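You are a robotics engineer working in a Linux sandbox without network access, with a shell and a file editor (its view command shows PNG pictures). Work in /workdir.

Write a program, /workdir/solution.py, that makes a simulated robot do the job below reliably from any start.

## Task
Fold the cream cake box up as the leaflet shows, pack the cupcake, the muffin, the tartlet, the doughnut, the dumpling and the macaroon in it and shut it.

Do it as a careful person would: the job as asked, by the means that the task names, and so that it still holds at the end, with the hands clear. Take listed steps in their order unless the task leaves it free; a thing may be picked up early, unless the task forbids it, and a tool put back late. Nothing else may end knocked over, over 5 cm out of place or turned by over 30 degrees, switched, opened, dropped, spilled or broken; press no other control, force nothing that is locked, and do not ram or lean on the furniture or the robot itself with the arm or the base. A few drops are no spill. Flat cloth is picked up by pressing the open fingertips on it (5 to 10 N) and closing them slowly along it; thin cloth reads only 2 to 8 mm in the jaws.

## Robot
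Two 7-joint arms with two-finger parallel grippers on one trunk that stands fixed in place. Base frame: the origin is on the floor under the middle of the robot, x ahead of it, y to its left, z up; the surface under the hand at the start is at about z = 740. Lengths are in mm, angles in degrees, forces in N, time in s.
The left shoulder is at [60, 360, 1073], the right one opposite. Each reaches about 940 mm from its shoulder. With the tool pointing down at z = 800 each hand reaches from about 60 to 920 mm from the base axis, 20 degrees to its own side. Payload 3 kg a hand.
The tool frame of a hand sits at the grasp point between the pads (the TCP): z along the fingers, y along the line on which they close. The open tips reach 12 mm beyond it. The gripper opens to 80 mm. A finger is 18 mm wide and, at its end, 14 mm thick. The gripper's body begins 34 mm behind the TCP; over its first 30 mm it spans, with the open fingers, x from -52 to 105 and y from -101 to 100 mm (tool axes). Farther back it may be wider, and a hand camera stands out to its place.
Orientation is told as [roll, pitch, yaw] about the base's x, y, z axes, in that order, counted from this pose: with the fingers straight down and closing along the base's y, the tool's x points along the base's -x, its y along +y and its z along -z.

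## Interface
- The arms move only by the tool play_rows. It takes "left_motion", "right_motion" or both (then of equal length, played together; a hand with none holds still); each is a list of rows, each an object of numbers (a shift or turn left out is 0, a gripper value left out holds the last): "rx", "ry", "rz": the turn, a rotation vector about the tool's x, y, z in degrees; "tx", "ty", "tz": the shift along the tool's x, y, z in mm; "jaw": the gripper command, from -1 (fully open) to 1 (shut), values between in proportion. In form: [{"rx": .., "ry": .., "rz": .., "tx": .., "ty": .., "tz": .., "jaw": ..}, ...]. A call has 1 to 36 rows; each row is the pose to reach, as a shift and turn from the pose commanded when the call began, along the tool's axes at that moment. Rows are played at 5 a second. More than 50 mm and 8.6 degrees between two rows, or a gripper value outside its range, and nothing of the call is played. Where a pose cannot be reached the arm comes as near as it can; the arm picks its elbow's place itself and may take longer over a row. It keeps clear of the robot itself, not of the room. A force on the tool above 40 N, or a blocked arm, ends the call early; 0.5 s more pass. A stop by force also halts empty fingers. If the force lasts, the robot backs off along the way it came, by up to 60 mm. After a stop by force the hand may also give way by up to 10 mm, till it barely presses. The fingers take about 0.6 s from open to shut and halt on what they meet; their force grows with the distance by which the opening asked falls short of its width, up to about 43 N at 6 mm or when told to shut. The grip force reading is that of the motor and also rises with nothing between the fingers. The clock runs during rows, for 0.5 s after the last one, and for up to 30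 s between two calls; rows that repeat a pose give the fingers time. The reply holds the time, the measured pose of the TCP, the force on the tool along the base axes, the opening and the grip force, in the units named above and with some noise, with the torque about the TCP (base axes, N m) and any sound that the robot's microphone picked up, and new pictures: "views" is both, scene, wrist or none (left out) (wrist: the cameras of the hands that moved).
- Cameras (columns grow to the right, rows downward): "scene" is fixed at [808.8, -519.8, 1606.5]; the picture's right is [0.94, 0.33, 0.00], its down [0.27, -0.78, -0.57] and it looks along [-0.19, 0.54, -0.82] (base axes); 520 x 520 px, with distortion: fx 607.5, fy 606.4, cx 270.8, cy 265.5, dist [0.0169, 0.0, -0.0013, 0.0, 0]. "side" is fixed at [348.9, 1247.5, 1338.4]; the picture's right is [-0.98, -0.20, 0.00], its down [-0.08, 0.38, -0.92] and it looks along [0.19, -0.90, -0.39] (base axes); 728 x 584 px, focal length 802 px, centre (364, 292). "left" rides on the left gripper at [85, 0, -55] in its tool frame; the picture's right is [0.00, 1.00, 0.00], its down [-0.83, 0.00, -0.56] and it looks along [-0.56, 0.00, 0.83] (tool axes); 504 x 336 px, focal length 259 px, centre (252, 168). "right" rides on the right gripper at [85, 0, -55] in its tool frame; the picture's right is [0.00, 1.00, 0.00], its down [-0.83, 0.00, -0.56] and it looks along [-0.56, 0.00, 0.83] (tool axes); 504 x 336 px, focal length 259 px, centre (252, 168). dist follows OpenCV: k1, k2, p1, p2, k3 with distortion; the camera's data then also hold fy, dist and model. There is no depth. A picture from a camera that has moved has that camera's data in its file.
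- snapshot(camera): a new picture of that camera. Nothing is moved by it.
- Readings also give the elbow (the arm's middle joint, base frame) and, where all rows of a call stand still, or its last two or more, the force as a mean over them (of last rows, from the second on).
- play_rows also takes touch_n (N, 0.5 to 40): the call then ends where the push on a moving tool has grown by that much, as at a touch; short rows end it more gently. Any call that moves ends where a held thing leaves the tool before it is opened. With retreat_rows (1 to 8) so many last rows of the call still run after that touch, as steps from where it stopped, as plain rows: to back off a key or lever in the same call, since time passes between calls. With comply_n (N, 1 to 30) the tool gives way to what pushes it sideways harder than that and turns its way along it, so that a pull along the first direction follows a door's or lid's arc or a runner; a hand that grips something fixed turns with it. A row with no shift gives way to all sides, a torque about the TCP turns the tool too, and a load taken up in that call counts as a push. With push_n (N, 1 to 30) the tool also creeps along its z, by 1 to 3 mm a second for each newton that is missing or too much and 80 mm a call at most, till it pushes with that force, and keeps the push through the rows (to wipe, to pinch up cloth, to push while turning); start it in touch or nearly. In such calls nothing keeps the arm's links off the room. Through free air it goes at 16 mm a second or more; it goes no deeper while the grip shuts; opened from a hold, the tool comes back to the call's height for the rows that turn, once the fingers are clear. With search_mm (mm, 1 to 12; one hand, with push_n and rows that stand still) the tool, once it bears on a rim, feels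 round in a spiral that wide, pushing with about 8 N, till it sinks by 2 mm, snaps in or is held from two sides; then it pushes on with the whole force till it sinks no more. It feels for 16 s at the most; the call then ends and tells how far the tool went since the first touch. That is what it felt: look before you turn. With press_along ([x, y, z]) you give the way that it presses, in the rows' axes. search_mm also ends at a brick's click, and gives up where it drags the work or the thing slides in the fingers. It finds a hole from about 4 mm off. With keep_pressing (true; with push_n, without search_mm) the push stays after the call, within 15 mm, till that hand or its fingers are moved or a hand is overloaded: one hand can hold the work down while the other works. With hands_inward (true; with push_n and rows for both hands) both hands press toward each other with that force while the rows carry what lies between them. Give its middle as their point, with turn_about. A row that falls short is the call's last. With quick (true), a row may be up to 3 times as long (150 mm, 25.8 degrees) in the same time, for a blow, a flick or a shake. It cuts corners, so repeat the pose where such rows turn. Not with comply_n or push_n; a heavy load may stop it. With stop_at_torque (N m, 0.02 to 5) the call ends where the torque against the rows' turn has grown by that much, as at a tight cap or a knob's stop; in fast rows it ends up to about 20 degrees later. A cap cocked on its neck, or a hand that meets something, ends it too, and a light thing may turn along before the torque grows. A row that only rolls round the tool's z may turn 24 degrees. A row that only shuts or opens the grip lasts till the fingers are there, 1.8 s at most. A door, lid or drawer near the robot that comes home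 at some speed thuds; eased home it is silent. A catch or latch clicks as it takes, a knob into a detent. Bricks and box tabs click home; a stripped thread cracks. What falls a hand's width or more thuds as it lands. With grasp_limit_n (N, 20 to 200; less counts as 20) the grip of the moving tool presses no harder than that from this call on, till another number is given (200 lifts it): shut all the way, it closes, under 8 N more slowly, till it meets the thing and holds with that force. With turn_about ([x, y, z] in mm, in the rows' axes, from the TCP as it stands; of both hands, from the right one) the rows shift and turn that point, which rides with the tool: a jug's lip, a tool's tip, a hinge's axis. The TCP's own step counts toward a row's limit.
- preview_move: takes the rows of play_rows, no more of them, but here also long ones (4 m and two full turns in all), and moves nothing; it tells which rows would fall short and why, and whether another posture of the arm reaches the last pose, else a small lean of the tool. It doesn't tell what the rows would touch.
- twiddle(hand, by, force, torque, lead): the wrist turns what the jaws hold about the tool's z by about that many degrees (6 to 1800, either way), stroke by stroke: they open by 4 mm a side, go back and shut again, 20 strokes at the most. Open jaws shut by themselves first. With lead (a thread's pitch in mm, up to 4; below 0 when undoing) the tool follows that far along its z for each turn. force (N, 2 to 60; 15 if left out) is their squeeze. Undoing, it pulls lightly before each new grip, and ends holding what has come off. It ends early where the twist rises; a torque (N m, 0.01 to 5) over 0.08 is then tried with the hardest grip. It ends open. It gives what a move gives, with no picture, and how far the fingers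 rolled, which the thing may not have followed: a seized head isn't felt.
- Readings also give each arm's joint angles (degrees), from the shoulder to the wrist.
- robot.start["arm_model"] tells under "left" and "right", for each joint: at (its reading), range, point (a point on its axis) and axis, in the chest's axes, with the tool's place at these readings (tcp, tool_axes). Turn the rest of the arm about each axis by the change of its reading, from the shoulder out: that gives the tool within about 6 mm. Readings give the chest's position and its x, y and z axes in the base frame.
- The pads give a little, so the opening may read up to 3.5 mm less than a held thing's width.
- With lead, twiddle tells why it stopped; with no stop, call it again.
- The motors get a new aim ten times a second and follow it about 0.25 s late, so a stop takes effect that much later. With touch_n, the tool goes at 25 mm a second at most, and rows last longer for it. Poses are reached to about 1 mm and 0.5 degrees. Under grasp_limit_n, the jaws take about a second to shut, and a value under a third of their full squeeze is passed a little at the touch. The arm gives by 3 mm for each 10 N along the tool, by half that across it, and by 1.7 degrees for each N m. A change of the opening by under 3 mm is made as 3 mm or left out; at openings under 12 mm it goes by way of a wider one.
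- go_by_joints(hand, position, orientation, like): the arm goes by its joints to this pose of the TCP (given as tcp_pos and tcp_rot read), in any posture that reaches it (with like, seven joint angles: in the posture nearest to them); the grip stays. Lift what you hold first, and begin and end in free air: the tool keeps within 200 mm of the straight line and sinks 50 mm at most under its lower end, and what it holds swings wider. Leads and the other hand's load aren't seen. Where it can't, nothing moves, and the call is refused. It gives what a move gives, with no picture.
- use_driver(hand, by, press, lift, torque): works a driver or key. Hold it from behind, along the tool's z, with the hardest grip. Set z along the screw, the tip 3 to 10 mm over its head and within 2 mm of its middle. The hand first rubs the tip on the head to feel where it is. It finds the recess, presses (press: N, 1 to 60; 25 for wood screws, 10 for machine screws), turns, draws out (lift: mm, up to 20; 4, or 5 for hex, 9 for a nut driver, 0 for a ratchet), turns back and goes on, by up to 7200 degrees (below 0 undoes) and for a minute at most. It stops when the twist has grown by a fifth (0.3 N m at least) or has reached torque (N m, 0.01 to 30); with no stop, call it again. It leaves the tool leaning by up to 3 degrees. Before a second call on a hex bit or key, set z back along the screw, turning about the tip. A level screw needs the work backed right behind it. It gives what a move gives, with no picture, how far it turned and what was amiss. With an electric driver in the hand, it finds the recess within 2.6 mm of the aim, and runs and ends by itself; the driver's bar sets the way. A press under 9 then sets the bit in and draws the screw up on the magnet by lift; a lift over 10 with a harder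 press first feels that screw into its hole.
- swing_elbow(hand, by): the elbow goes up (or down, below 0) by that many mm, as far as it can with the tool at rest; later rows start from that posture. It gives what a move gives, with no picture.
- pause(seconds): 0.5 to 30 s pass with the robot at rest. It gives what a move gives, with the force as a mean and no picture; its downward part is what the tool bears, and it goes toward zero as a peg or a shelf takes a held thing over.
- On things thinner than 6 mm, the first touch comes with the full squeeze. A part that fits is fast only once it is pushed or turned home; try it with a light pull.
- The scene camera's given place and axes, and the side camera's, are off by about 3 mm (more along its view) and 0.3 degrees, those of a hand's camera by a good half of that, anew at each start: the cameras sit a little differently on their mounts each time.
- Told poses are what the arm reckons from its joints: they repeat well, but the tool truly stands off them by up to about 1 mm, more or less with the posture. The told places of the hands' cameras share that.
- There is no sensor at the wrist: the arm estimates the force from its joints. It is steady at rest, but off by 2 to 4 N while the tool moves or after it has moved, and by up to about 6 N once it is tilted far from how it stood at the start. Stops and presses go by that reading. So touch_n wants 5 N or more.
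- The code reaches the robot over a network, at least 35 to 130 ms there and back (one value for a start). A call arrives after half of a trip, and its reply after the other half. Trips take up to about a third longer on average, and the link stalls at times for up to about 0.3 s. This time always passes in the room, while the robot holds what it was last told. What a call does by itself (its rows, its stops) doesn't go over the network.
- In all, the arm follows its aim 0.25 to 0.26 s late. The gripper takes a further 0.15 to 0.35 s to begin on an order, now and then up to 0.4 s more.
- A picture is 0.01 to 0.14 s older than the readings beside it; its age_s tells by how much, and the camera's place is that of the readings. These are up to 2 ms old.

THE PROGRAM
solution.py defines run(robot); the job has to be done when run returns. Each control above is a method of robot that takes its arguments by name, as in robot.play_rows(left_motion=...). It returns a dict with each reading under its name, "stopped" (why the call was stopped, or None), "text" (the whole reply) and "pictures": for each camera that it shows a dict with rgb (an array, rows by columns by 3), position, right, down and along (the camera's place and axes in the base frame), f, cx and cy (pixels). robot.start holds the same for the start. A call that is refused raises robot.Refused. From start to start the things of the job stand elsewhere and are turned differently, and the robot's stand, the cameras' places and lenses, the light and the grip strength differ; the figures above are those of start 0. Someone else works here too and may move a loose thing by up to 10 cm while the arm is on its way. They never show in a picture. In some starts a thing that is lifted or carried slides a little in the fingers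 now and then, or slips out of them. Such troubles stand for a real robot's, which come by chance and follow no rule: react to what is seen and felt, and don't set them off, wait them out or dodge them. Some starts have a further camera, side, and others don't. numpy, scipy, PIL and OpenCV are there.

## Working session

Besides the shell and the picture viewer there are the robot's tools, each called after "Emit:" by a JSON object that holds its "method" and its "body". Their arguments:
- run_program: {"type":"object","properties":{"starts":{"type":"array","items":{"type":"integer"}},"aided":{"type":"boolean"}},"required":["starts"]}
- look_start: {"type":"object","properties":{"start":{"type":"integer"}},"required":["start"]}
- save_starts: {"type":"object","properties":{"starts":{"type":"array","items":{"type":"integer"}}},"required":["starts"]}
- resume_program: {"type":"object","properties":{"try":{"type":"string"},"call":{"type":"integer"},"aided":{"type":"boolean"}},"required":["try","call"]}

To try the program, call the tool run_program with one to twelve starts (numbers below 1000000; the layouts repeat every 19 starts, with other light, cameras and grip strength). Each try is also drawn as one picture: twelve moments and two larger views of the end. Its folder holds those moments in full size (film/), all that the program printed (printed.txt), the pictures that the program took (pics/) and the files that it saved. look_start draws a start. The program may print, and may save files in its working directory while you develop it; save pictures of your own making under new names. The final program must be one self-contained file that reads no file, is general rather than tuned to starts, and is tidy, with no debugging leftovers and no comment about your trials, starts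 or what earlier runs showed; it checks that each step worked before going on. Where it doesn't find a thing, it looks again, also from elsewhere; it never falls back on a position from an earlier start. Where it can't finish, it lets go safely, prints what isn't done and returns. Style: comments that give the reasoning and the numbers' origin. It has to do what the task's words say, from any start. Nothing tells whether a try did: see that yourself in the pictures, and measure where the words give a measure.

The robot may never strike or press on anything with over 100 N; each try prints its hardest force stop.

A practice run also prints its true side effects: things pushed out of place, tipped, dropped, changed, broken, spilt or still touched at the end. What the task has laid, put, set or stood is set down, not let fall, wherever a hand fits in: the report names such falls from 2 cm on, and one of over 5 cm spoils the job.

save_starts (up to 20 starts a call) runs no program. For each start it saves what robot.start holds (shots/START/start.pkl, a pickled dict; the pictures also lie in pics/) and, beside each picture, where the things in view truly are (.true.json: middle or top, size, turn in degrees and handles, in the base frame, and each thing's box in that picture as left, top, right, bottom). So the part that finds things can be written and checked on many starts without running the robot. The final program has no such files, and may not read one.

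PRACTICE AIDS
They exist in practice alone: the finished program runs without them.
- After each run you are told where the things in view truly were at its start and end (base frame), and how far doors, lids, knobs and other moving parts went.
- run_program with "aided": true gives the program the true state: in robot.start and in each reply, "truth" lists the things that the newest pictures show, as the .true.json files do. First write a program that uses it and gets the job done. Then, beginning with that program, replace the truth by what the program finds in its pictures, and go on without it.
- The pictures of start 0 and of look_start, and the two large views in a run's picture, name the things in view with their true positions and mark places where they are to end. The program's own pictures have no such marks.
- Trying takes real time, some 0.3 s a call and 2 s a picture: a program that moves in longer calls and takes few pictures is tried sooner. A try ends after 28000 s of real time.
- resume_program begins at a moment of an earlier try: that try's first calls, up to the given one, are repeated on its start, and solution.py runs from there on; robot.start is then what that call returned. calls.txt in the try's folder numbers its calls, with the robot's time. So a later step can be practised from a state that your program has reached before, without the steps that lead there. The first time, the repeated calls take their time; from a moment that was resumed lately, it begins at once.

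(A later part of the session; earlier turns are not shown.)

```bash
cd /workdir && cat src/g_fold.py
```

```text
# ---------------------------------------------------------------------------- folding
PRESS = 27             # N with which one hand pins the card while the other folds
JAW_STEP = 3.2         # the jaws make no smaller moves
SPAN = 76              # opening at which one pad works an edge while the other finger rests behind the crease
LOOP = 12              # radius of the circles in which the box is moved to turn it
ROLL_OPENING = 28
# These three creases' angles on the way. The inner wall has to curl first: coming in low, it drags the ears along.
ROLL = [(15, 14, 6), (18, 24, 11), (20, 38, 13), (24, 52, 13), (28, 66, 12), (40, 64, 10), (52, 62, 9), (64, 60, 8),
        (74, 60, 8), (82, 62, 8), (86, 72, 9), (88, 82, 10)]


def overbend(rest):
    """Creases keep 63 % of the bend beyond their first 7 degrees, if it is held for some seconds."""
    return rest / 0.63 + 7.4


def fork(box, name, spot, heading, flip, bite, sink):
    """An open hand with one pad at a spot on a panel's free edge, `bite` mm of it below that edge.

    The other fingertip keeps the card down behind the crease, `sink` mm deep; while it presses, the
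    jaws close so that it needn't slide. With no sink it rides in the air instead.
    """
    reach = SPAN + FINGER / 2
    edge = box.place(name, [spot], 0)[0]
    line = edge - box.place(PANELS[name].parent, [spot - reach * np.array(cos_sin(heading))], CARD - (sink or 0))[0]
    roll = np.degrees(np.arcsin(unit(line)[2]) - np.arcsin(bite / np.linalg.norm(line)))
    c, s = cos_sin(-3 if sink is None else min(roll, 14 if bite else 11))
    out = unit(line * [1, 1, 0])
    across, down = c * out + s * UP, s * out - c * UP
    opening = SPAN - JAW_STEP * round((reach - line @ across) / JAW_STEP) * ((sink or 0) > 0)
    R = np.column_stack([np.cross(flip * across, down), flip * across, down])
    return Pose(edge + (bite - TIP) * down - opening / 2 * across, R, opening)


def tongs(box, name, along, back, flip, bite, squeeze):
    """An open hand astride a crease: one fingertip presses the card down `back` mm behind it, and
    the other pad reaches `bite` mm past the panel's free edge."""
    panel, reach = PANELS[name], SPAN + FINGER / 2
    spot = (panel.hinge + panel.length * panel.out + along * np.cross(UP, panel.out))[:2]
    edge = box.place(name, [spot], 0)[0]
    anchor = box.place(panel.parent, [spot - (panel.length + back) * panel.out[:2]], CARD - 5)[0]
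    out, ray = box.axes @ panel.out, box.frame(name)[0] @ panel.out
    down, bite = -UP, min(bite, edge[2] - TABLE - 3) if ray @ out > 0 else bite
    for _ in range(4):
        lip = edge + bite * (down if down @ out > -ray @ out else -ray)
        across = unit(lip - anchor)
        down = across[2] * out - (across @ out) * UP
    opening = SPAN - JAW_STEP * round((reach - (lip - anchor) @ across + squeeze) / JAW_STEP)
    R = np.column_stack([np.cross(flip * across, down), flip * across, down])
    return Pose(lip - TIP * down - (opening + squeeze) / 2 * across, R, opening)


def behind(box, name, along, R, bite, clear=0.0):
    """Shut fingertips behind a rising panel: `bite` mm below its edge at first, on its outer face beyond upright."""
    panel, out = PANELS[name], box.axes @ PANELS[name].out
    ray, across = box.frame(name)[0] @ panel.out, np.cross(UP, out)
    c, s = ray @ out, ray[2]
    face = s * out - c * UP
    edge = box.crease(name)[0] + along * across + panel.length * ray + CARD / 2 * face
    corners = np.array(list(product((-HALF_FINGER, HALF_FINGER), (-FINGER, FINGER), (TIP,)))) @ R.T
    if c >= 0:
        # While the panel is low it takes some squeeze for friction to lift it.
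        lead = ((corners - bite * R[:, 2]) @ out).min() + np.interp(c, (0.35, 0.85), (0, 3))
        return Pose(edge + (clear - lead) * out - (min(bite, edge[2] - TABLE - 3) + corners[:, 2].min()) * UP, R, 0)
    lead = corners[np.argmin(corners @ face)]
    return Pose(edge - bite * ray + clear * face - lead + (lead @ across) * across, R, 0)


def behind_ear(box, name, R, lean, angle, clear=0.0):
    """Shut fingertips against an ear's outer face, 38 mm from its crease.

    A push higher up would tip the side inward and dig the ear's end into the card. So the tool leans
    till the tips lead the fingers' wider roots, and they rise as they go, which keeps that end up.
    """
    middle, out, inward = box.crease(name)
    c, s = cos_sin(angle)
    inward = unit(inward * [1, 1, 0])
    ray, face = c * out + s * inward, s * out - c * inward
    R = turn(np.cross(UP, face), lean) @ R
    u, v, _ = box.local(middle)
    corners = np.array(list(product((-HALF_FINGER, HALF_FINGER), (-FINGER, FINGER), (0,)))) @ R.T
    root = box.point(np.sign(u) * 101, v, np.interp(angle, (15, 90, 145), (7, 20, 15)))
    point = root + 38 * ray + ((corners @ face).max() + CARD / 2 + clear) * face
    return Pose(point - TIP * R[:, 2] - corners[:, 2].min() * UP, R, 0)


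def roller(box, R, angles, clear=0.0):
    """Parted fingers, one behind the other, with the first one's back against the inner wall's edge."""
    box, ahead = box.bent(dict(zip(FRONT, angles))), box.heading(90)
    if sum(angles) < 90:
        spot = box.place('inner wall', [(0, -167)], 0)[0] + 7 * R[:, 2]
    else:
        spot = box.place('inner wall', [(0, -159)], 0)[0]
    return Pose(spot - TIP * R[:, 2] - (ROLL_OPENING / 2 + FINGER + clear) * ahead, R, ROLL_OPENING)


def stirrup(box, R, angle, clear=0.0):
    """Parted fingers that lean back, so that the rear pad gets behind the front wall while the other
    finger stays above the ears. Once the inner wall has been bent, it no longer pulls that wall up."""
    tool = turn(box.heading(0), np.interp(angle, (50, 90), (32, 18))) @ R
    ahead = np.sign(tool[:, 1] @ box.heading(90)) * tool[:, 1]
    corner = box.bent({'front wall': angle}).place('front wall', [(0, -119.6)], 0)[0]
    lip = corner + 7 * (tool[:, 2] if angle < 65 else -unit(corner - box.point(0, -78)))
    return Pose(lip - TIP * tool[:, 2] + (18 - clear) * ahead, tool, 36)


def astride_wall(box, R, z, opening, pitch=0):
    """Fingertips at that height, with the outer pad on the upright front wall; folded double, that is 9.5 mm thick."""
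    tool = R @ turn([0, 1, 0], pitch)
    return Pose(box.point(0, -78.3 + max(opening, 9.5) / 2, z) - TIP * tool[:, 2], tool, opening)


def hovering(pose):
    return at_height(pose, max(pose.p[2] + 15, TABLE + HOVER + TIP))


class Folder(Watcher):
    """The strokes that fold the card. In each, one hand pins the card down and the other works."""

    def placings(self, gain):
        """Yields distinct placings, the roomiest first, to which the box can be slid and that are better by `gain`."""
        rim = self.box.local(self.box.rim(25))
        leaflet, pastries = KDTree(self.leaflet[:, :2]), KDTree(self.loose + [(0, 0)])
        inward = np.array([unit([-y, x]) for x, y in np.roll(self.table, -1, 0) - self.table])
        now = np.r_[self.box.origin[:2], self.box.yaw]

        def gaps(placing):
            points = placed(rim, *placing)[:, :2]
            return np.array([leaflet.query(points)[0].min(), pastries.query(points)[0].min() - CUP,
                             (points @ inward.T - (self.table * inward).sum(1)).min()])

        def cost(placing):
            # A palm overhangs the edge that it works by 70 mm, a pair of fingers by 60. The right arm
            # reaches 790 mm with the tool upright, and the left one has little play within 300 mm.
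            near, far = (np.linalg.norm(placing[:2] - self.arms[hand].shoulder[:2]) for hand in HANDS)
            cramped = np.maximum(np.r_[[100, 65, 15] - gaps(placing), 450 - near, far - 690], 0) / [25, 15, 15, 25, 50]
            return cramped @ cramped + (wrap(placing[2]) / 15) ** 2 + np.linalg.norm(placing - now) / 150

        steps = np.arange(-160, 161, 20)
        placings = now + grid(steps, steps, np.arange(-48, 49, 8))
        costs = np.array([cost(placing) for placing in placings])
        least = np.minimum([12, 12, -20], gaps(now) - [2, 2, 15])
        given = [now]
        for goal in placings[np.argsort(costs)[:(costs < cost(now) - gain).sum()]]:
            distinct = np.linalg.norm((given - goal) * [1, 1, 3], axis=1).min() > 35
            if distinct and all((gaps(placing) >= least).all() for placing in np.linspace(now, goal, 16)):
                given.append(goal)
                yield goal

    def slide(self, placing):
        """Rubber grips the card better than the table does, so two fingertips on the floor take the box along."""
        now = np.r_[self.box.origin[:2], self.box.yaw]
        # The floor rubs on the table farther out than the fingertips do, so it turns only while it glides:
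        # a degree takes about 14 mm. What the way lacks of that is made up by small circles.
        straight = np.linalg.norm((placing - now)[:2])
        loops = np.ceil(max(0, 14 * abs(placing[2] - now[2]) - straight) / (2 * np.pi * LOOP))
        shares = np.linspace(0, 1, int((straight + 2 * np.pi * LOOP * loops) / 5) + 2)
        boxes = [Box(*now + k * (placing - now) + LOOP * min(1, 2 * loops * min(k, 1 - k)) * np.r_[cos_sin(360 * loops * k), 0])
                 for k in shares]
        options = []
        for hand, yaw, pitch in product(HANDS, range(0, 360, 45), (0, 15)):
            way = [tip_at(box.point(0, 15, CARD), upright(box.yaw + yaw, pitch), 70) for box in boxes]
            if hand_gap(way[0], self.standing()) > 2:
                options.append(Option(hand, way[::4] + way[-1:], pitch / 20, way))
        options = self.in_reach(self.clear_of_things(options, self.leaflet))[0]
        if not options:
            raise Setback('no hand can slide the box')
        hand, _, _, way = min(options, key=lambda option: option.cost)
        sink = self.arms[hand].give(way[0].p, -10 * UP)
        self.travel(OTHER[hand], self.home(OTHER[hand], self.aim[OTHER[hand]]))
        self.travel(hand, hovering(way[0]))
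        self.confirm(hand)
        self.move(hand, [shifted(pose, sink) for pose in way] + [shifted(way[-1], z * UP) for z in (-3, 0, 5, 15)])
        self.box = Box(*placing, self.box.angles)

    def holds(self, moving):
        """Ways to pin the card with shut fingertips: on the floor, or where that is too near, on a flat wall beside it."""
        rows = (-60, -30, 0, 30, 60)
        spots = list(product((-80, -45, 0, 45, 80), rows))
        for side, s in (('left side', -1), ('right side', 1)):
            if side not in moving and not self.box.angles[side]:
                spots += [(120 * s, v) for v in rows]
        for name, v in (('front wall', -105), ('back wall', 105)):
            if max(moving.values()) >= 90 and name not in moving and not self.box.angles[name]:
                spots += [(u, v) for u in (-70, 0, 70)]
        options = []
        for spot, yaw, pitch in product(spots, range(0, 360, 30), (-17, 0, 20, 35)):
            pose = tip_at(self.box.point(*spot, CARD), upright(self.box.yaw + yaw, pitch), 0)
            options += [Option(hand, [pose, hovering(pose)], abs(pitch) / 40, spot) for hand in HANDS]
        return options

    def press(self, hold):
        """The arm's stiffness changes with its posture, so the second half of the press goes by the force felt."""
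        hand, pose = hold.hand, hold.poses[0]
        sink = self.arms[hand].give(pose.p, -PRESS / 2 * UP)
        self.holder = hold
        self.move(hand, [shifted(pose, UP * z) for z in (6, 3)] + [shifted(pose, sink * k) for k in np.linspace(0, 1, 4)])
        if self.force(hand)[2] < PRESS / 4:
            raise Setback('the card is not pinned')
        self.move(hand, [shifted(pose, sink * min(2, PRESS / self.force(hand)[2]))], 2)

    def part_way(self, moving, k):
        return {name: self.box.angles[name] + k * (angle - self.box.angles[name]) for name, angle in moving.items()}

    def set_up(self, strokes, moving, pair_cost, holds=None):
        """Pins the card with one hand and brings the other one over the start of the best stroke."""
        def moved(options, box):
            R = box.axes @ self.box.axes.T
            return [x._replace(poses=[Pose(box.point(*self.box.local(p)), R @ tool, w) for p, tool, w in x.poses]) for x in options]

        boxes = [self.box.bent(self.part_way(moving, k)) for k in (0, 0.5, 0.75, 1)]
        holds = holds or self.holds(moving)
        for spare, (stroke, hold) in product((22, 7), islice(self.pairs(strokes, holds, pair_cost, boxes), 12)):
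            legs = self.legs({hold.hand: shifted(hold.poses[0], UP * 12), stroke.hand: stroke.poses[0]})
            # The arms lean toward each other as they work, and the card may shift.
            nearer = spare * unit(hold.poses[0].p - stroke.poses[-1].p)
            work = [(hold.hand, hold.poses[:1]), (stroke.hand, [shifted(pose, nearer) for pose in stroke.poses + stroke.poses[:1]])]
            if legs and self.rehearse(legs + work):
                self.follow(legs)
                # An arm that holds still no longer takes its elbow out of the way.
                if self.rehearse(work[1:]):
                    self.press(hold)
                    if self.strike_off(self.confirm(stroke.hand)):
                        raise Setback('a pastry has been moved')
                    self.guesses = [self.part_way(moving, k) for k in np.linspace(0.08, 1, 12)]
                    return stroke
        for placing in islice(self.placings(-25), 20):
            there = [Box(*placing, box.angles) for box in boxes]
            if len(list(islice(self.pairs(moved(strokes, there[0]), moved(holds, there[0]), pair_cost, there), 6))) == 6:
                self.slide(placing)
                break
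        raise Setback('the hands found no room at the ' + next(iter(moving)))

    def lean_in(self, hand, out, wanted):
        """Both arms are springy, so they lean toward each other until the force is there."""
        for _ in range(3):
            missing = wanted - self.force(hand) @ out
            if missing < 1.2:
                break
            # The holder slides at 0.7 of its downward force, which its own push may lessen.
            held = self.force(OTHER[hand])
            pushes = {hand: -missing * out,
                      OTHER[hand]: np.clip(12 + held @ out, 0, missing) * out - max(0, PRESS - 1 - held[2]) * UP}
            self.play({h: [shifted(self.aim[h], self.arms[h].give(self.aim[h].p, f) + 0.1 * f)]
                       for h, f in pushes.items()}, 2.5)

    def lift_edge(self, hand, first, stages, out, force, grounded):
        """Presses a pad against an edge and takes it up by friction, for as long as the edge stays on."""
        holder, pinned = OTHER[hand], self.aim[OTHER[hand]]
        beside = shifted(first, 5 * out)
        self.move(hand, [shifted(beside, z * UP) for z in (30, 12, 5, 3, 1.5, 0, -1 * grounded)])
        # Where the table has stopped the hand, that height is the true one.
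        level = UP * (self.pose(hand).p[2] - beside.p[2] - 0.8) * grounded
        self.move(hand, [shifted(first, level - 3 * out)], 2)
        for way in stages:
            self.lean_in(hand, out, force)
            offset = self.aim[hand].p - first.p
            self.move(hand, [shifted(pose, offset) for pose in way])
            first = way[-1]
            if self.force(hand) @ out < force / 3 - 3:
                break
        self.wait(3)
        self.play({holder: [pinned], hand: [shifted(first, 12 * out)]}, 4)

    def edge_height(self, name, spot):
        return self.box.place(name, [spot], 0)[0, 2] - TABLE

    def pry(self, name, spots, moving, force):
        """Gets the edge of a panel up, which bends the creases in `moving` to those angles."""
        def pose_at(how, k):
            box = self.box.bent({n: np.interp(k, (0, 1 if angle else 0.4), (self.box.angles[n], angle))
                                 for n, angle in moving.items()})
            # A finger that pressed the card on the table would rob a pad with no bite of its slight hold.
            sink = min(10 * k, 2.5) if bite else -min(1 + 10 * k, 2)
            return fork(box, name, *how, bite, sink if name == next(iter(moving)) else None)

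        def pair_cost(stroke, hold):
            # The push has to aim at the holding hand, or the card swivels.
            spot, heading, _ = stroke.how
            return (np.subtract(hold.how, spot) @ cos_sin(heading + 90) / 20) ** 2

        height = self.edge_height(name, spots[0][0])
        bite = min(height - 2, 12) if height > 4 else 0
        strokes = []
        for hand, (spot, heading), flip in product(HANDS, spots, (1, -1)):
            how = spot, heading, flip
            start = shifted(pose_at(how, 0), 5 * self.box.heading(heading))
            strokes.append(Option(hand, [hovering(start), start, pose_at(how, 1)], 0, how))
        hand, _, _, how = self.set_up(strokes, moving, pair_cost)
        out = self.box.heading(how[1])
        # With no bite a loaded edge creeps off the pad in a few seconds, so there is no time to feel for the force.
        hurry = bite == 0 and force > 10
        way = [pose_at(how, k) for k in np.linspace(0, 1, 14 if hurry else 24)[1:]]
        stages = [way] if hurry else [way[:5], way[5:9], way[9:]]
        self.lift_edge(hand, pose_at(how, 0), stages, out, force, bite == 0)
        # The panel springs back after the finger, which has to be past its whole arc before it rises.
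        self.move(hand, [shifted(self.aim[hand], max(0, (pose_at(how, 0.3).p - self.aim[hand].p) @ out + 8) * out)], 12)

    def push_over(self, name, peak):
        """Bends a side that stands off the table to that angle and holds it there while the crease sets."""
        def pose_at(how, angle, clear=0.0):
            return behind(self.box.bent({name: angle}), name, *how, 8, clear)

        start, sign, strokes = self.box.angles[name], PANELS[name].out[0], []
        for hand, along, yaw, pitch in product(HANDS, (-52, -18, 18, 52), range(0, 360, 90), (-12, 0, 15)):
            how = along, upright(self.box.yaw + yaw, pitch)
            first = pose_at(how, start, 9)
            strokes.append(Option(hand, [hovering(first), first, pose_at(how, peak)], abs(pitch) / 8, how))
        # From 134 degrees on, the ears meet the flat walls and give way outward.
        moving = {name: peak, **{ear: -25 for ear, panel in PANELS.items() if panel.parent == name}}
        hand, _, _, how = self.set_up(strokes, moving, lambda a, b: ((sign * a.how[0] - b.how[1]) / 40) ** 2)
        self.move(hand, self.rows(hand, [pose_at(how, start, 9)], 20)
                  + [pose_at(how, start, 4)] + [pose_at(how, angle) for angle in np.linspace(start, peak, 50)])
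        self.move(hand, [shifted(self.aim[hand], self.aim[hand].p - self.pose(hand).p)], 1.5)    # as far as the arm has given
        self.wait(5)
        self.move(hand, [pose_at(how, a) for a in np.linspace(peak, 95, 6)[1:]] + [pose_at(how, 70, 6)], 20)

    def fold_side(self, name):
        s = PANELS[name].out[0]
        if self.box.angles[name] < 18:
            # The pad holds a flat edge with 15 to 20 N: with less it slips, with more it rides over.
            self.pry(name, [((142 * s, v), 90 - 90 * s) for v in range(-60, 61, 15)], {name: 55}, 17.5 if self.box.angles[name] < 5 else 14)
        else:
            self.push_over(name, 151)

    def fold_ear(self, name, rest):
        now, peak = self.box.angles[name], overbend(rest)
        # The danger is greatest half way, so that is where the fingers' flat face should meet the ear.
        ahead = self.box.bent({name: 55}).frame(name)[0][:, 2]
        strokes = []
        for hand, yaw, lean, sway in product(HANDS, range(0, 360, 30), (8, 15), (0, 12)):
            R = turn(self.box.heading(0 if hand == 'right' else 180), sway) @ upright(self.box.yaw + yaw)
            start, *way = (behind_ear(self.box, name, R, lean, *at) for at in ((now, 14), (55, 0), (peak, 0)))
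            # 33 mm up, at the ear's top, each finger stands out 9 mm more than at its tip.
            _, across, down = unit(ahead * [1, 1, 0]) @ way[0].R
            lead = 33 * down - 9 * abs(across)
            if lead > 0:
                strokes.append(Option(hand, [hovering(start), start] + way, max(0, 6 - lead) / 2 + sway / 12, (R, lean)))
        hand, _, _, how = self.set_up(strokes, {name: peak}, lambda a, b: np.linalg.norm(a.poses[1].p - b.poses[0].p) / 300)
        self.move(hand, [behind_ear(self.box, name, *how, now, 14)], 20)
        self.move(hand, [behind_ear(self.box, name, *how, angle) for angle in np.linspace(now, peak, 15)], touch_n=20)
        self.wait(4)
        self.move(hand, [behind_ear(self.box, name, *how, angle, 2) for angle in np.linspace(peak, rest - 15, 5)[1:]], 20)

    def roll_front(self):
        """Curls the inner wall over the ears while the front wall rises, then pinches the two together."""
        def way(R):
            if now[0] > 35 and sum(now) > 115:
                return [stirrup(self.box, R, now[0], 8)] + [stirrup(self.box, R, a) for a in np.linspace(now[0], 90, 8)]
            return [roller(self.box, R, now, 8)] + [roller(self.box, R, x) for x in [now] + ROLL if sum(x) >= sum(now)]

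        now = [self.box.angles[name] for name in FRONT]
        strokes = []
        for hand, yaw in product(HANDS, (0, 180)):
            R = upright(self.box.yaw + yaw)
            poses = way(R)
            strokes.append(Option(hand, [hovering(poses[0]), poses[0], poses[-6], astride_wall(self.box, R, 10, ROLL_OPENING)], 0, R))
        hand, _, _, R = self.set_up(strokes, dict(zip(FRONT, LOCKED)), lambda a, b: abs(b.how[0]) / 30 + b.how[1] / 100)
        self.guesses += [dict(zip(FRONT, angles)) for angles in ROLL]
        self.move(hand, way(R)[:1], 12)
        self.move(hand, way(R), 14)
        self.curl_under(hand, R)
        self.lock_front(hand, R)

    def curl_under(self, hand, R):
        """The inner wall drags the ears along until they slip back from under it. They need time for that, so
        the hand goes down in short steps, and eases off if they stick."""
        z = 44
        for _ in range(32):
            # The outer finger keeps 2 mm off the wall until it is past its top.
            off = np.interp(z, (30, 38), (0, 2)) * self.box.heading(-90)
            self.move(hand, [shifted(astride_wall(self.box, R, z, ROLL_OPENING), off)], 1.6)
            if z == 3:
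                return
            z = 50 if self.force(hand)[2] > 24 else max(3, z - (3 if z > 30 else 4.5))
        raise Setback('the inner wall sticks')

    def lock_front(self, hand, R):
        def at(*where):
            return astride_wall(self.box, R, *where)

        # The tabs ride on the floor, so the inner wall has to rise by 3 mm between the pads. Rocking lets it.
        self.move(hand, [at(7, opening) for opening in (20, 13) for _ in range(4)])
        for _ in range(4):
            self.move(hand, [at(7, 6.6, pitch) for pitch in (0, 0, 4, 8, 4, 0, -4, -8, -4, 0, 0)])
            if self.pose(hand).w < 10.5:
                break
        # The tabs are now over their slots. A pull down takes them in, a press on the top seats them.
        self.move(hand, [at(-1, 6.6)] * 3, 2)
        self.move(hand, [at(4, 12)] * 4 + [at(8, 24)] * 4, 3)
        self.move(hand, [at(58, 24)] * 2 + [at(58, 0)] * 4, 15)
        self.move(hand, [shifted(at(46, 0), self.arms[hand].give(self.aim[hand].p, -25 * UP))] * 3, 2)
        self.move(hand, [at(55, 0)], 4)

    def fold_front(self):
        if self.edge_height('inner wall', (0, -167.6)) < 14:
            self.pry('inner wall', [((u, -167.6), -90) for u in (0, -20, 20)], dict(zip(FRONT, (30, 24, 12))), 17.5)
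        else:
            self.roll_front()

    def flex_back(self, hand, spots, peak, end, holds=None):
        """Pinches an upright panel at one of these spots and swings it up about the back crease, then down to `end`."""
        def pose_at(how, angle, opening):
            spot, R = how
            # The panel pivots between the pads, by 42 degrees at the most.
            return Pose(hinge + turn(axis, angle) @ (spot - hinge), turn(axis, angle * (1 - 42 / peak)) @ R, opening)

        hinge, axis, strokes = self.box.point(0, 76.5), self.box.heading(0 if hand == 'left' else 180), []
        for spot, yaw, lean in product(spots, (90, 270), (3, -2, -12)):
            how = spot, turn(axis, lean) @ upright(self.box.yaw + yaw)
            first = pose_at(how, 0, 24)
            strokes.append(Option(hand, [hovering(first), first, pose_at(how, peak, 0)], abs(lean) / 6, how))
        how = self.set_up(strokes, {'back wall': max(8, end)}, lambda a, b: (90 - b.how[1]) / 50, holds).how
        self.guesses += [{'back wall': angle, 'lid': 0} for angle in range(10, 30, 2)]
        self.move(hand, [pose_at(how, 0, 24)] * 2 + [pose_at(how, 0, 1)] * 5, 12)
        self.move(hand, [pose_at(how, angle, 1) for angle in np.r_[2:peak:2, [peak] * 8, peak:end:-4, end]])
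        self.move(hand, [pose_at(how, end, 24)] * 4)

    def tip_tray(self):
        """Breaks the back crease by tipping the tray up while the back wall is pinned; the lid then hovers.
        Lifted by its far end, the lid might give way at its own crease instead."""
        holds = [Option('left', [pose, hovering(pose)], 0, (u, 90)) for u, pitch in product((-17, 17), (41, 44))
                 for pose in [tip_at(self.box.point(u, 90, CARD), upright(self.box.yaw + 90, pitch), 0)]]
        self.flex_back('right', [self.box.point(u, -44, 43) for u in (-99, 99)], 42, 1, holds)

    def pinch_over(self, name, along, peak):
        """Overbends a wing between the jaws, so that no sideways push can swivel the box."""
        def pose_at(how, angle):
            box = self.box.bent({name: angle, 'back wall': 0, 'lid': 0})
            return tongs(box, name, along, back, *how, np.interp(angle, (start, start + 15, 110), (0, 7, 4)))

        def ready(how):
            return shifted(pose_at(how, start), 4 * self.box.axes @ PANELS[name].out)._replace(w=80)

        start = self.box.angles[name]
        back = SPAN + 3 - PANELS[name].length * cos_sin(start)[0]
        # A deeper bite needs more force but less roll, of which the wrist has little near the shoulder.
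        strokes = [Option(hand, [shifted(ready(how), 60 * UP), ready(how), pose_at(how, 115), pose_at(how, peak)], how[1] / 3, how)
                   for hand in HANDS for how in product((1, -1), (10, 14, 18))]
        hand, _, _, how = self.set_up(strokes, {name: peak, 'back wall': 0}, lambda a, b: abs(b.how[0]) / 40 + abs(b.how[1]) / 60)
        self.move(hand, [ready(how)], 15)
        self.move(hand, [pose_at(how, angle) for angle in np.linspace(start, peak, 34)])
        self.wait(4)
        self.move(hand, [shifted(self.aim[hand], z * UP) for z in (3, 8, 16, 30, 55)])

    def fold_on_lid(self, name):
        """Wings and flap are too short to be lifted flat. With the lid hovering, a pad gets under them."""
        s = PANELS[name].out[0]
        # A wing is taken at its corner and pushed toward the tray, since only there the other hand finds room.
        spots = [((129.8 * s, 244), 90 - 46 * s)] if s else [((u, 299), 90) for u in (0, -50, 50)]
        if s and self.box.angles[name] > 25:
            self.pinch_over(name, -25 * s, 162)
        elif self.edge_height(name, spots[0][0]) < 8:
            self.tip_tray()
        else:
            self.pry(name, spots, {name: 75, 'back wall': 0, 'lid': 0}, 14)
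```

```bash
cd /workdir && cat src/h_pack.py src/i_shut.py src/j_job.py src/z_run.py
```

```text
# ---------------------------------------------------------------------------- packing
# Two rows of three with 7 mm between the cups, so that slanting jaws find room in the gaps. The
# back row comes first, so that nothing is carried over what is packed.
SLOTS = [(u, v) for v in (31, -22) for u in (0, 53, -53)]
GRIP_HEIGHT = 21       # of the TCP over a cup's foot: the pads then meet its rim
# The pads touch a cup at 44.6 mm. A firm pastry then resists with 3 N a mm, a soft one with 0.5,
# and 7 N dents them. So the jaws are asked for less, try by try, till a light force is felt.
SQUEEZES = (43.7, 42.4)
LIGHT_GRIP = 1.2


def apart(pastries, pose):
    """All but the pastry between the jaws."""
    return [p for p in pastries if np.linalg.norm(p - pose.p[:2]) > CUP]


class Packer(Folder):
    def grips(self, spot, floor, opening, others):
        """Ways for a hand to come down round a cup that stands at this spot and height."""
        things = np.vstack([self.leaflet, self.standing(spacing=4)] + [pastry_shape(*p)[0] for p in others])
        options = []
        for yaw, pitch in product(range(0, 360, 15), (0, 14, 35)):
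            pose = Pose(np.r_[spot[:2], TABLE + floor + GRIP_HEIGHT], upright(self.box.yaw + yaw, pitch), opening)
            gap = min(hand_gap(shifted(pose, z * UP), things) for z in (0, 15, 30, 55))
            if gap > 0.5:
                options += [Option(hand, [hovering(pose), pose], pitch / 10 + 8 / (gap + 1), pitch) for hand in HANDS]
        return self.in_reach(options)[0]

    def free_slots(self, others):
        slots = [self.box.point(*slot)[:2] for slot in SLOTS]
        return [slot for slot in slots if all(np.linalg.norm(slot - p) > 2 * CUP for p in others)]

    def errands(self):
        """Yields what could be moved next and where to, the best first. Each place is a spot and its height."""
        middle, everything = self.box.origin[:2], self.loose + self.boxed
        slots = self.free_slots([])
        astray = [(p, CARD) for p in self.boxed if np.linalg.norm(slots - p, axis=1).min() > 12]
        sources = astray + [(p, 0) for p in sorted(self.loose, key=lambda p: np.linalg.norm(p - middle))]
        for source in sources:
            for slot in self.free_slots([p for p in everything if p is not source[0]]):
                yield source, (slot, CARD)
        # The hand has to lean to reach far, but can't lean in the box. It then sets the pastry down half way.
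        taken = np.vstack([self.box.rim()[:, :2], self.leaflet[:, :2], *everything])
        for source, spot in product(sources, (self.box.point(u, v)[:2] for v in (-170, -240) for u in (0, -80, 80))):
            if np.linalg.norm(taken - spot, axis=1).min() > 75 and cv2.pointPolygonTest(self.table, tuple(spot), True) > 50:
                yield source, (spot, 0)

    def go_for_pastry(self):
        """Takes a hand high over the next pastry. Returns that hand and its poses for taking and for setting down."""
        for (spot, floor), goal in self.errands():
            others = [p for p in self.loose + self.boxed if p is not spot]
            ways = [(take.cost + put.cost + abs(arm.yaw(take.poses[0]) - arm.yaw(put.poses[0])) / 60, take, put)
                    for take, put in product(self.grips(spot, floor, 52 if floor else 58, others), self.grips(*goal, 50, others))
                    if (take.hand, take.how) == (put.hand, put.how) for arm in [self.arms[take.hand]]]
            for _, take, put in sorted(ways, key=lambda way: way[0])[:4]:
                hand, other = take.hand, OTHER[take.hand]
                legs = self.legs({other: self.home(other, self.aim[other]), hand: shifted(take.poses[0], 60 * UP)})
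                if legs and self.rehearse(legs + [(hand, take.poses + put.poses)]):
                    self.follow(legs)
                    return hand, take.poses[1], put.poses[1]
        raise Setback('no pastry can be taken')

    def centre_on(self, hand, pose):
        """The pose, moved to where the hand's own camera sees the pastry."""
        self.wait(0.5)
        views = self.views('scene', hand)
        floor = pose.p[2] - TABLE - GRIP_HEIGHT
        if floor < 1:
            spot = min(self.pastries_in(views), key=lambda p: np.linalg.norm(p - pose.p[:2]), default=pose.p[:2])
            spot = fit(views[1:], lambda p: pastry_shape(*p), spot, [6, 6])
            if np.linalg.norm(spot - pose.p[:2]) > 14 or not borne_out(views[1:], pastry_shape(*spot)):
                self.loose = apart(self.loose, pose)
                raise Setback('the pastry has been moved')
            pose = pose._replace(p=np.r_[spot, pose.p[2]])
            self.loose = apart(self.loose, pose) + [spot]
        if self.strike_off(views):
            raise Setback('another pastry has been moved')
        self.avoid(apart(self.loose + self.boxed, pose))
        return pose

    def grip_lightly(self, hand, pose):
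        for opening in SQUEEZES:
            # The last step is as short as can be, since a fast touch makes the jaws bite.
            self.move(hand, [pose._replace(w=opening + k * JAW_STEP) for k in (2, 1, 0) for _ in range(4)])
            forces = []
            for _ in range(3):
                self.wait(0.5)
                forces.append(self.reply[hand + '_grip_force'])
            if np.mean(forces) > LIGHT_GRIP:
                break

    def carry(self, hand, goal):
        """Keeps a pastry just higher than the others wherever the walls allow, in case it slips."""
        def lowered(pose):
            low = at_height(pose, TABLE + GRIP_HEIGHT + 38)
            return low if hand_gap(low, walls) > 45 else pose

        walls, start = np.vstack([self.standing(), self.leaflet]), self.aim[hand]
        way = self.route(hand, hovering(start), hovering(goal)._replace(w=start.w), self.aim[OTHER[hand]], 6)
        if way is None:
            raise Setback('there is no way to carry the pastry')
        self.move(hand, [shifted(start, 4 * UP), lowered(hovering(start))], 8)
        if bare_share(self.views(hand), self.pose(hand).p + circle(10, 0)) > 0.6:
            raise Dropped('the pastry is not in the fingers')
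        self.move(hand, [lowered(pose) for pose in self.rows(hand, way, 16, hovering(start))] + way[-1:], 20)

    def set_down(self, hand, pose):
        pose = pose._replace(w=self.aim[hand].w)
        self.move(hand, [hovering(pose), shifted(pose, 8 * UP), shifted(pose, 3 * UP), pose], 9)
        self.move(hand, [shifted(pose, z * UP)._replace(w=50) for z in (0, 0, 0, 0, 6, 14, 24, 36, 50)])

    def pack_one(self):
        hand, take, put = self.go_for_pastry()
        take = self.centre_on(hand, take)
        self.move(hand, [hovering(take)], 20)
        take = self.centre_on(hand, take)
        self.move(hand, [hovering(take), take], 10)
        self.loose = apart(self.loose, take)
        self.grip_lightly(hand, take)
        try:
            self.carry(hand, put)
            slot = self.box.local(put.p)
            views = self.confirm(hand, OTHER[hand])
            put = put._replace(p=self.box.point(*slot))
            if any(np.linalg.norm(p - put.p[:2]) < 1.8 * CUP for p in find_boxed(views[1:2], self.box, 0.55)):
                raise Setback('the place in the box is taken')
        except Dropped:
            raise
        except Setback:
            # The jaws open for a fresh look, so the pastry first goes back to where it stood.
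            self.move(hand, [hovering(self.aim[hand])], 10)
            self.set_down(hand, take)
            raise
        self.set_down(hand, put)

# ---------------------------------------------------------------------------- shutting
# Back wall, lid and the fingers' reach under the lid, as the two rise together under a light push.
RISE = np.array([(0, 0, 3), (5, 5, 5), (12, 10, 8), (18, 13, 11), (26, 14, 14), (35, 14, 17), (45, 12, 20), (75, 12, 20),
                 (88, 14, 20), (90, 25, 20), (90, 60, 20)], float)


def lid_at(box, back, lid):
    return box.bent({'back wall': back, 'lid': lid})


def scoop(box, along, slope, clear=0.0):
    """Shut fingers, leaning back, behind the front edge of a lid that has risen by `slope` degrees in all."""
    back, lid, bite = (np.interp(slope, RISE[:, :2].sum(1), column) for column in RISE.T)
    box, R = lid_at(box, back, lid), upright(box.yaw + 90, 45)
    _, ray, inward = box.frame('lid')[0].T
    lip = box.place('lid', [(along, 263.5)], 0)[0] + bite * (R[:, 2] if R[:, 2] @ inward < 0 else -ray)
    return Pose(lip + clear * box.heading(90) - R @ [np.copysign(HALF_FINGER, R[:, 0] @ inward), 0, TIP], R, 0)


def astride(box, flip, back, lid):
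    """One fingertip on the lid, 62 mm from its crease, and the other behind the back wall."""
    slope = 180 - back - lid
    roll = min(36, slope + 14)
    (c, s), behind = cos_sin(roll), box.heading(90)
    across, down = s * UP - c * behind, -s * behind - c * UP
    R = np.column_stack([np.cross(flip * across, down), flip * across, down])
    spot = lid_at(box, back, lid).place('lid', [(0, 119.7 + 62)], -FINGER / 2 * abs(cos_sin(slope - roll)[1]))[0]
    return Pose(spot - TIP * down - (32 + FINGER / 2) * across, R, 64)


def from_the_front(box, v, z, pitch, opening):
    """A hand that leans away from the lid, with the leading edge of its fingertips at that place."""
    R = upright(box.yaw + 90, -pitch)
    return Pose(box.point(0, v, z) - R @ [-HALF_FINGER, 0, TIP], R, opening)


class Shutter(Packer):
    def raise_lid(self, peak, seconds):
        """Stands the back wall up with the lid, till that slopes by `peak` degrees, and lets them spring back."""
        if self.edge_height('lid', (0, 263.5)) < 20:        # too low for the fingertips to get under it
            wings = [self.box.place(side + ' lid wing', [(u, 220)])[0] for side, u in zip(HANDS, (-126, 126))]
            return self.flex_back('left', wings, 56, 22)
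        first = max(7, self.box.slope() - 3)
        strokes = [Option('left', [hovering(scoop(self.box, u, first, 40))]
                          + [scoop(self.box, u, *at) for at in ((first, 40), (57, 0), (peak, 0))], abs(u) / 30, u) for u in (0, -30, 30)]
        holds = [Option('right', [pose, hovering(pose)], 0, (u, -74)) for u in (0, -20, -40, 20) for pitch in (0, -20, -40)
                 for pose in [tip_at(self.box.point(u, -74, 46), upright(self.box.yaw + 90, pitch), 0)]]
        u = self.set_up(strokes, {'back wall': 88, 'lid': peak - 95}, lambda a, b: abs(a.how - b.how[0]) / 40, holds).how
        self.guesses += [{'back wall': back, 'lid': lid} for back in (35, 45, 55) for lid in (5, 15, 25)]
        self.move('left', [scoop(self.box, u, first, 40)] * 2, 20)
        self.move('left', [scoop(self.box, u, first)], 5)
        self.move('left', [scoop(self.box, u, slope) for slope in np.arange(peak, first, -4)[::-1]], 15)
        self.wait(seconds)
        self.move('left', [scoop(self.box, u, slope) for slope in np.linspace(peak, 0.38 * peak, 14)]
                  + [scoop(self.box, u, 0.38 * peak, 50)], 25)

    def shut_lid(self):
        """The left hand brings the lid down. The right one first keeps the box from sliding away."""
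        now, behind = (self.box.angles['back wall'], self.box.angles['lid']), self.box.heading(90)
        room = 75 + 3 * max(0, 62 - self.box.slope())        # for the palm to come down behind the lid's far end
        for flip in (-1, 1):
            first, stop = shifted(astride(self.box, flip, *now), room * behind), from_the_front(self.box, -95, 39, 40, 70)
            legs = self.legs({'left': first, 'right': stop})
            if legs and self.rehearse(legs + [('left', [astride(self.box, flip, 90, 75)])]):
                break
        else:
            raise Setback('the hands found no room at the lid')
        self.follow(legs)
        self.confirm('right')
        box = self.box
        self.guesses = [{'back wall': back, 'lid': lid, 'lid flap': flap} for back in (45, 58, 70, 88)
                        for lid, flap in ((20, 45), (35, 45), (45, 65), (58, 65), (75, 75), (92, 88))]
        self.box = box.bent(self.guesses[-1])
        try:
            self.move('right', [from_the_front(box, -79, 39, 40, 70)], 6)
            self.move('left', [shifted(astride(box, flip, *now), 45 * behind)]
                      + [astride(box, flip, *np.maximum(at, now)) for at in ((65, 35), (80, 40), (90, 42), (90, 50), (90, 57))], 12)
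            self.move('right', [from_the_front(box, -119, 39, 40, 70)], 20)
            self.move('left', [astride(box, flip, 90, lid) for lid in (66, 70, 75)], 6)
            self.tuck_flap(box, flip)
        finally:
            self.move('right', [shifted(self.aim['right'], -45 * behind)], 15)
            self.move('left', [shifted(self.aim['left'], 60 * UP + k * behind) for k in (20, 80)], 8)

    def tuck_flap(self, box, flip):
        """The right hand bends the flap in and guides it past the front wall like a shoehorn."""
        def span():
            a, b = self.pose('left'), self.pose('right')
            return (a.p + a.R @ [0, -flip * a.w / 2, TIP] - b.p - b.R @ [-HALF_FINGER, 0, TIP]) @ box.heading(90)

        self.move('right', [from_the_front(box, -110, 50, 10, 0)], 20)
        self.move('right', [from_the_front(box, -66, 50, 10, 0)], 3.5)
        # The flap's end has to be 6 mm inside the inner wall, which is 150 mm from the back of the box.
        for _ in range(3):
            if span() > 144.5:
                self.move('right', [shifted(self.aim['right'], min(span() - 143.3, 12) * box.heading(90))], 3)
        # Card that slides under loaded fingertips jerks unless it goes very slowly.
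        self.move('left', [astride(box, flip, 90, lid) for lid in (80, 84, 87)], 1)
        self.move('right', [from_the_front(box, -90, 50, 18, 0)], 8)
        self.move('left', [astride(box, flip, 90, 94)], 1.2)
        self.wait(5)

# ---------------------------------------------------------------------------- the job
class Job(Shutter):
    def keep_looking(self, look):
        for _ in range(3):
            try:
                return look()
            except Setback as setback:
                print('Looking again:', setback)
        raise Unfinished('the work cannot be seen')

    def attempt(self, stroke, *arguments):
        try:
            stroke(*arguments)
        except Setback as setback:
            print('Setback:', setback)
        self.keep_looking(self.look)

    def until(self, done, what, stroke, *arguments, tries=12):
        """Repeats a stroke until it is seen to have worked."""
        for _ in range(tries):
            if not done():
                self.attempt(stroke, *arguments)
        if not done():
            raise Unfinished(what)

    def fold(self, name, enough, stroke, *arguments):
        self.until(lambda: self.box.angles[name] >= enough, f'the {name} does not stay folded', stroke, *arguments)

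    def withdraw(self):
        """Lets go, and takes each hand straight up as far as it will go."""
        for hand in HANDS:
            with suppress(Setback):
                pose = self.aim[hand]._replace(w=min(80, self.pose(hand).w + 8))
                self.move(hand, [pose] * 4 + [at_height(pose, max(pose.p[2], TABLE + 230))], 10)

    def make_room(self):
        for _ in range(3):
            placing = next(self.placings(1.5), None)
            if placing is None:
                break
            self.attempt(self.slide, placing)

    def fold_up(self):
        if self.box.angles['front wall'] < 80:
            self.make_room()
            # A side that stands would be in the way of the hand that holds while the other one is lifted.
            for enough, name in product((18, 77), ('right side', 'left side')):
                self.fold(name, enough, self.fold_side, name)
                if 77 <= self.box.angles[name] < 84:        # leaning out, it would hold its ears up into the inner wall's way
                    self.attempt(self.fold_side, name)
            # Ears left a little open are pushed home by their wall and so lie close against it.
            for (end, rest), side in product((('front', 77), ('back', 84)), HANDS):
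                self.fold(f'{side} {end} ear', rest - 15, self.fold_ear, f'{side} {end} ear', rest)
            self.fold('front wall', 80, self.fold_front)
        self.make_room()
        for side in HANDS:
            self.fold(side + ' lid wing', 82, self.fold_on_lid, side + ' lid wing')
        # The lid has no catch. It is held by its flap's spring against the inner wall, so that is bent only half way.
        self.fold('lid flap', 30, self.fold_on_lid, 'lid flap')
        # Let go at once, the lid falls back far enough to be out of the way of the packing.
        self.until(lambda: self.box.slope() > 30, 'the lid does not rise', self.raise_lid, 102, 0.5)

    def pack(self):
        self.until(lambda: len(self.boxed) == PASTRIES, 'some pastries are not in the box', self.pack_one, tries=3 * PASTRIES)

    def shut(self):
        # Held well past upright, both creases take a set, which leaves less spring for the flap to hold.
        for _ in range(3):
            if self.box.slope() < 56:
                self.attempt(self.raise_lid, 134, 4)
        self.until(lambda: self.box.slope() > 178, 'the lid does not stay shut', self.shut_lid, tries=4)


def run(robot):
    job = Job(robot)
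    steps = [('folding the box', job.fold_up), ('packing the pastries', job.pack), ('shutting the lid', job.shut)]
    try:
        job.keep_looking(job.survey)
        while steps:
            steps[0][1]()
            steps.pop(0)
        print('The box is folded, packed and shut.')
    except Unfinished as reason:
        print(f'Not done, since {reason}:', ', '.join(name for name, _ in steps))
        job.withdraw()
```

```bash
cd /workdir && cat dev/mk.py dev/multi.py dev/why.py dev/plans.py dev/ed.py dev/sm2.sh dev/lg.sh; ls dev src; cat src/y1* 2>/dev/null | head -150
```

```text
# mk.py experiment [run_folder mark_index]  -> builds solution.py (dev version); prints call number for resume
import sys,glob,pickle,base64,os
src=''.join(open(f).read() for f in sorted(glob.glob('/workdir/src/[a-y]_*.py')))
st=None
if len(sys.argv)>2:
    d=glob.glob(f'/workdir/runs/{sys.argv[2]}')[0]
    st=pickle.load(open(d+'/v%03d.pkl'%int(sys.argv[3][1:]),'rb'))['state'] if sys.argv[3][0]=='v' else pickle.load(open(d+'/marks.pkl','rb'))[int(sys.argv[3])]
    n=[l.split()[0] for l in open(d+'/calls.txt') if l.split()[0].isdigit() and float(l.split()[1])<=st['t']+0.051 and 'snapshot' not in l and 'preview' not in l]
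    print('resume',os.path.basename(d),'call',n[-1],st['name'])
s='\nimport pickle,base64\nSTATE=pickle.loads(base64.b64decode(%r))\n'%base64.b64encode(pickle.dumps(st))
open('/workdir/solution.py','w').write(src+s+open('/workdir/dev/harness.py').read()+open(f'/workdir/dev/{sys.argv[1]}.py').read())
# multi.py "run mark step;step" ... : one dev build that serves several resumes (picked by the robot's time)
import sys,glob,pickle,base64,os
src=''.join(open(f).read() for f in sorted(glob.glob('/workdir/src/[a-y]_*.py'))); A=[]
for a in sys.argv[1:]:
    r,m,steps=a.split(' ',2); d=f'/workdir/runs/{r}'
    st=pickle.load(open(d+'/v%03d.pkl'%int(m[1:]),'rb'))['state'] if m[0]=='v' else pickle.load(open(d+'/marks.pkl','rb'))[int(m)]
    n=[l.split()[0] for l in open(d+'/calls.txt') if l.split()[0].isdigit() and float(l.split()[1])<=st['t']+0.051 and 'snapshot' not in l and 'preview' not in l]
    print('resume',r,'call',n[-1],st['name']); A.append((st,steps.split(';')))
s='\nimport pickle,base64\nALL=pickle.loads(base64.b64decode(%r))\n'%base64.b64encode(pickle.dumps(A))
extra=open('/workdir/dev/extra.py').read() if os.path.exists('/workdir/dev/extra.py') else ''
open('/workdir/solution.py','w').write(src+s+open('/workdir/dev/harness.py').read()+extra+'''
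def run(robot):
    global STATE
    STATE,steps=min(ALL,key=lambda a:abs(a[0]['t']-robot.start['time_s']))
    d=Dev(robot)
    for step in steps:
        try: eval(step,dict(globals(),d=d))
        except (Unfinished,Setback) as e: print('UNFINISHED',e)
''')
exec(open('/workdir/dev/lib.py').read())
from collections import Counter
def loadmark(run,m):
    st=pickle.load(open(f'/workdir/runs/{run}/marks.pkl','rb'))[m]
    class R:
        Refused=KeyError
        start=dict(st['reply'],arm_model=st['arm_model'])
        def preview_move(s,**k): return {'text':''}
    s=Job(R()); s.aim={h:Pose(*p) for h,p in st['aim'].items()}; s.box=Box(*st['box']); s.__dict__.update(st['keep']); return s
def why(s,f,show=2):
    def set_up(strokes,moving,pair_cost,holds=None):
        boxes=[s.box.bent(s.part_way(moving,k)) for k in (0,.5,.75,1)]; holds=holds or s.holds(moving); rim=boxes[0].rim()
        fixed=rim[(rim[:,2]>TABLE+7)&(np.linalg.norm(boxes[-1].rim()-rim,axis=1)<1)]
        c=lambda o:dict(Counter(x.hand[0] for x in o)); a=s.clear_of_things(strokes,fixed); P=list(islice(s.pairs(strokes,holds,pair_cost,boxes),30))
        d=lambda o:(o.hand[0],round(s.arms[o.hand].yaw(o.poses[0])-s.box.yaw),round(np.degrees(np.arcsin(o.poses[0].R[2,0]))))
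        print(s.box.origin[:2].round(),round(s.box.yaw),'all',c(strokes),'reach',c(s.in_reach(strokes)[0]),'clear',c(a),'both',c(s.in_reach(a)[0]),'pairs',len(P),[(d(a),d(b),b.how) for a,b in P[:show]]); raise Setback
    s.set_up=set_up
    try: f(s)
    except Setback: pass
exec(open('/workdir/dev/lib.py').read())
import os
ims=[]
cache=pickle.load(open('/tmp/plans.pkl','rb')) if os.path.exists('/tmp/plans.pkl') else {}
for n in range(19):
    V,T,st=shot(n)
    class R:
        Refused=KeyError; start=st
    s=Job(R())
    if n not in cache:
        s.box=fit_box(V,search_box(V,Box(570,150,0),(200,200,56)),mounts=True); s.note_leaflet(V); s.table=find_table(V)
        cache[n]=((*s.box.origin[:2],s.box.yaw),s.leaflet,s.table,[np.array(T[f]['centre'][:2]) for f in FOOD if f in T])
    b,s.leaflet,s.table,s.loose=cache[n]; s.box=Box(*b)
    im=np.full((230,330,3),255,np.uint8); P=lambda p:np.round(np.c_[(780-p[:,1])/4,(1080-p[:,0])/4]).astype(np.int32)
    cv2.polylines(im,[P(s.table)],True,(0,150,0))
    for q in P(s.leaflet): cv2.circle(im,tuple(map(int,q)),1,(150,150,150),-1)
    for q in P(np.array(s.loose)): cv2.circle(im,tuple(map(int,q)),6,(0,100,255),-1)
    def dr(c):
        for nm,pn in PANELS.items(): cv2.polylines(im,[P(s.box.place(nm,pn.outline))],True,c)
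    dr((255,180,180)); o=f'{n} {np.round(b)}'
    for _ in range(3):
        p=next(s.placings(1.5),None)
        if p is None: break
        s.box=Box(*p); o+=f' -> {p.round()}'
    dr((0,0,200)); print(o); cv2.putText(im,str(n),(5,20),0,.7,(0,0,0)); ims.append(im)
pickle.dump(cache,open('/tmp/plans.pkl','wb')); tile(ims,5)
def sub(f,*ps):
    f='/workdir/'+f; s=open(f).read()
    for a,b in ps:
        assert a in s,(f,a); s=s.replace(a,b)
    open(f,'w').write(s)
def cut(f,a,b,new):
    f='/workdir/'+f; s=open(f).read(); i=s.index(a); j=s.index(b,i) if b else len(s); open(f,'w').write(s[:i]+new+s[j:])
#!/bin/bash
# short summary: only the tags, and the full line around troubles
for d in /workdir/runs/$1*; do echo "=== $(basename $d)"; grep -E '^(!|[0-9])' $d/log.txt | sed 's/fold_//; s/ real [0-9]*//; s/ t[0-9]* v[0-9]*:/:/; s/  */ /g; s/\[ /[/g; s/\. / /g; s/\.\]/]/g; s/Setback: //; s/the force on the tool passed its limit at //; s/the hands found //; s/^\([0-9]*\) \(side\|ear\|on_lid\) [A-Z]*:/\1/; s/pack_one : food//; s/ [LR][FB]E=-[0-9]*//g; s/FW=90 WT=85.*RFE=90/LOCKED/; s/ food 0+6//; s/stopped in row/stop/' | tr -d "'" | sed 's/ ANG ERR {\(\(WT\|FW\|LF\|[LR]BE\): ([^)]*)\(, \)*\)*}//' | cut -c1-${2:-90} | paste -sd'|'; done
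#!/bin/bash
# lg.sh run from to
sed -n "/^== $2 /,/^${3:-$2} /p" /workdir/runs/$1/log.txt | grep -v "rehearsal failed" | sed 's/  */ /g; s/\[ /[/g; s/ \]/]/g' | cut -c1-${4:-150}
dev:
a.png
b.png
c.png
crop.py
dry.py
dry2_old.py
e.py
e1.py
e2.py
e3.py
e4.py
e5.py
e6.py
e7.py
ed.py
exp.py
feas.py
go.sh
harness.py
kin.py
lg.sh
lib.py
lib0.py
mk.py
mk.sh
mont.png
mont.py
multi.py
ortho.py
over.py
plans.py
prev.pkl
sm.sh
sm2.sh
src_ctx4
src_ctx6
src_diag
stops.py
t.py
t1.py
t2.py
t3.py
t4.py
tile.py
top.py
why.py
x1.py
x10.py
x11.py
x12.py
x13.py
x14.py
x15.py
x16.py
x17.py
x18.py
x19.py
x2.py
x20.py
x21.py
x22.py
x23.py
x3.py
x4.py
x5.py
x6.py
x7.py
x8.py
x9.py
y1.py
y2.py
y3.py
y4.py
y5.py
y6.py
y7.py

src:
a_head.py
b_box.py
c_arm.py
d_sight.py
e_plan.py
f_look.py
g_fold.py
h_pack.py
i_shut.py
j_job.py
z_run.py
```

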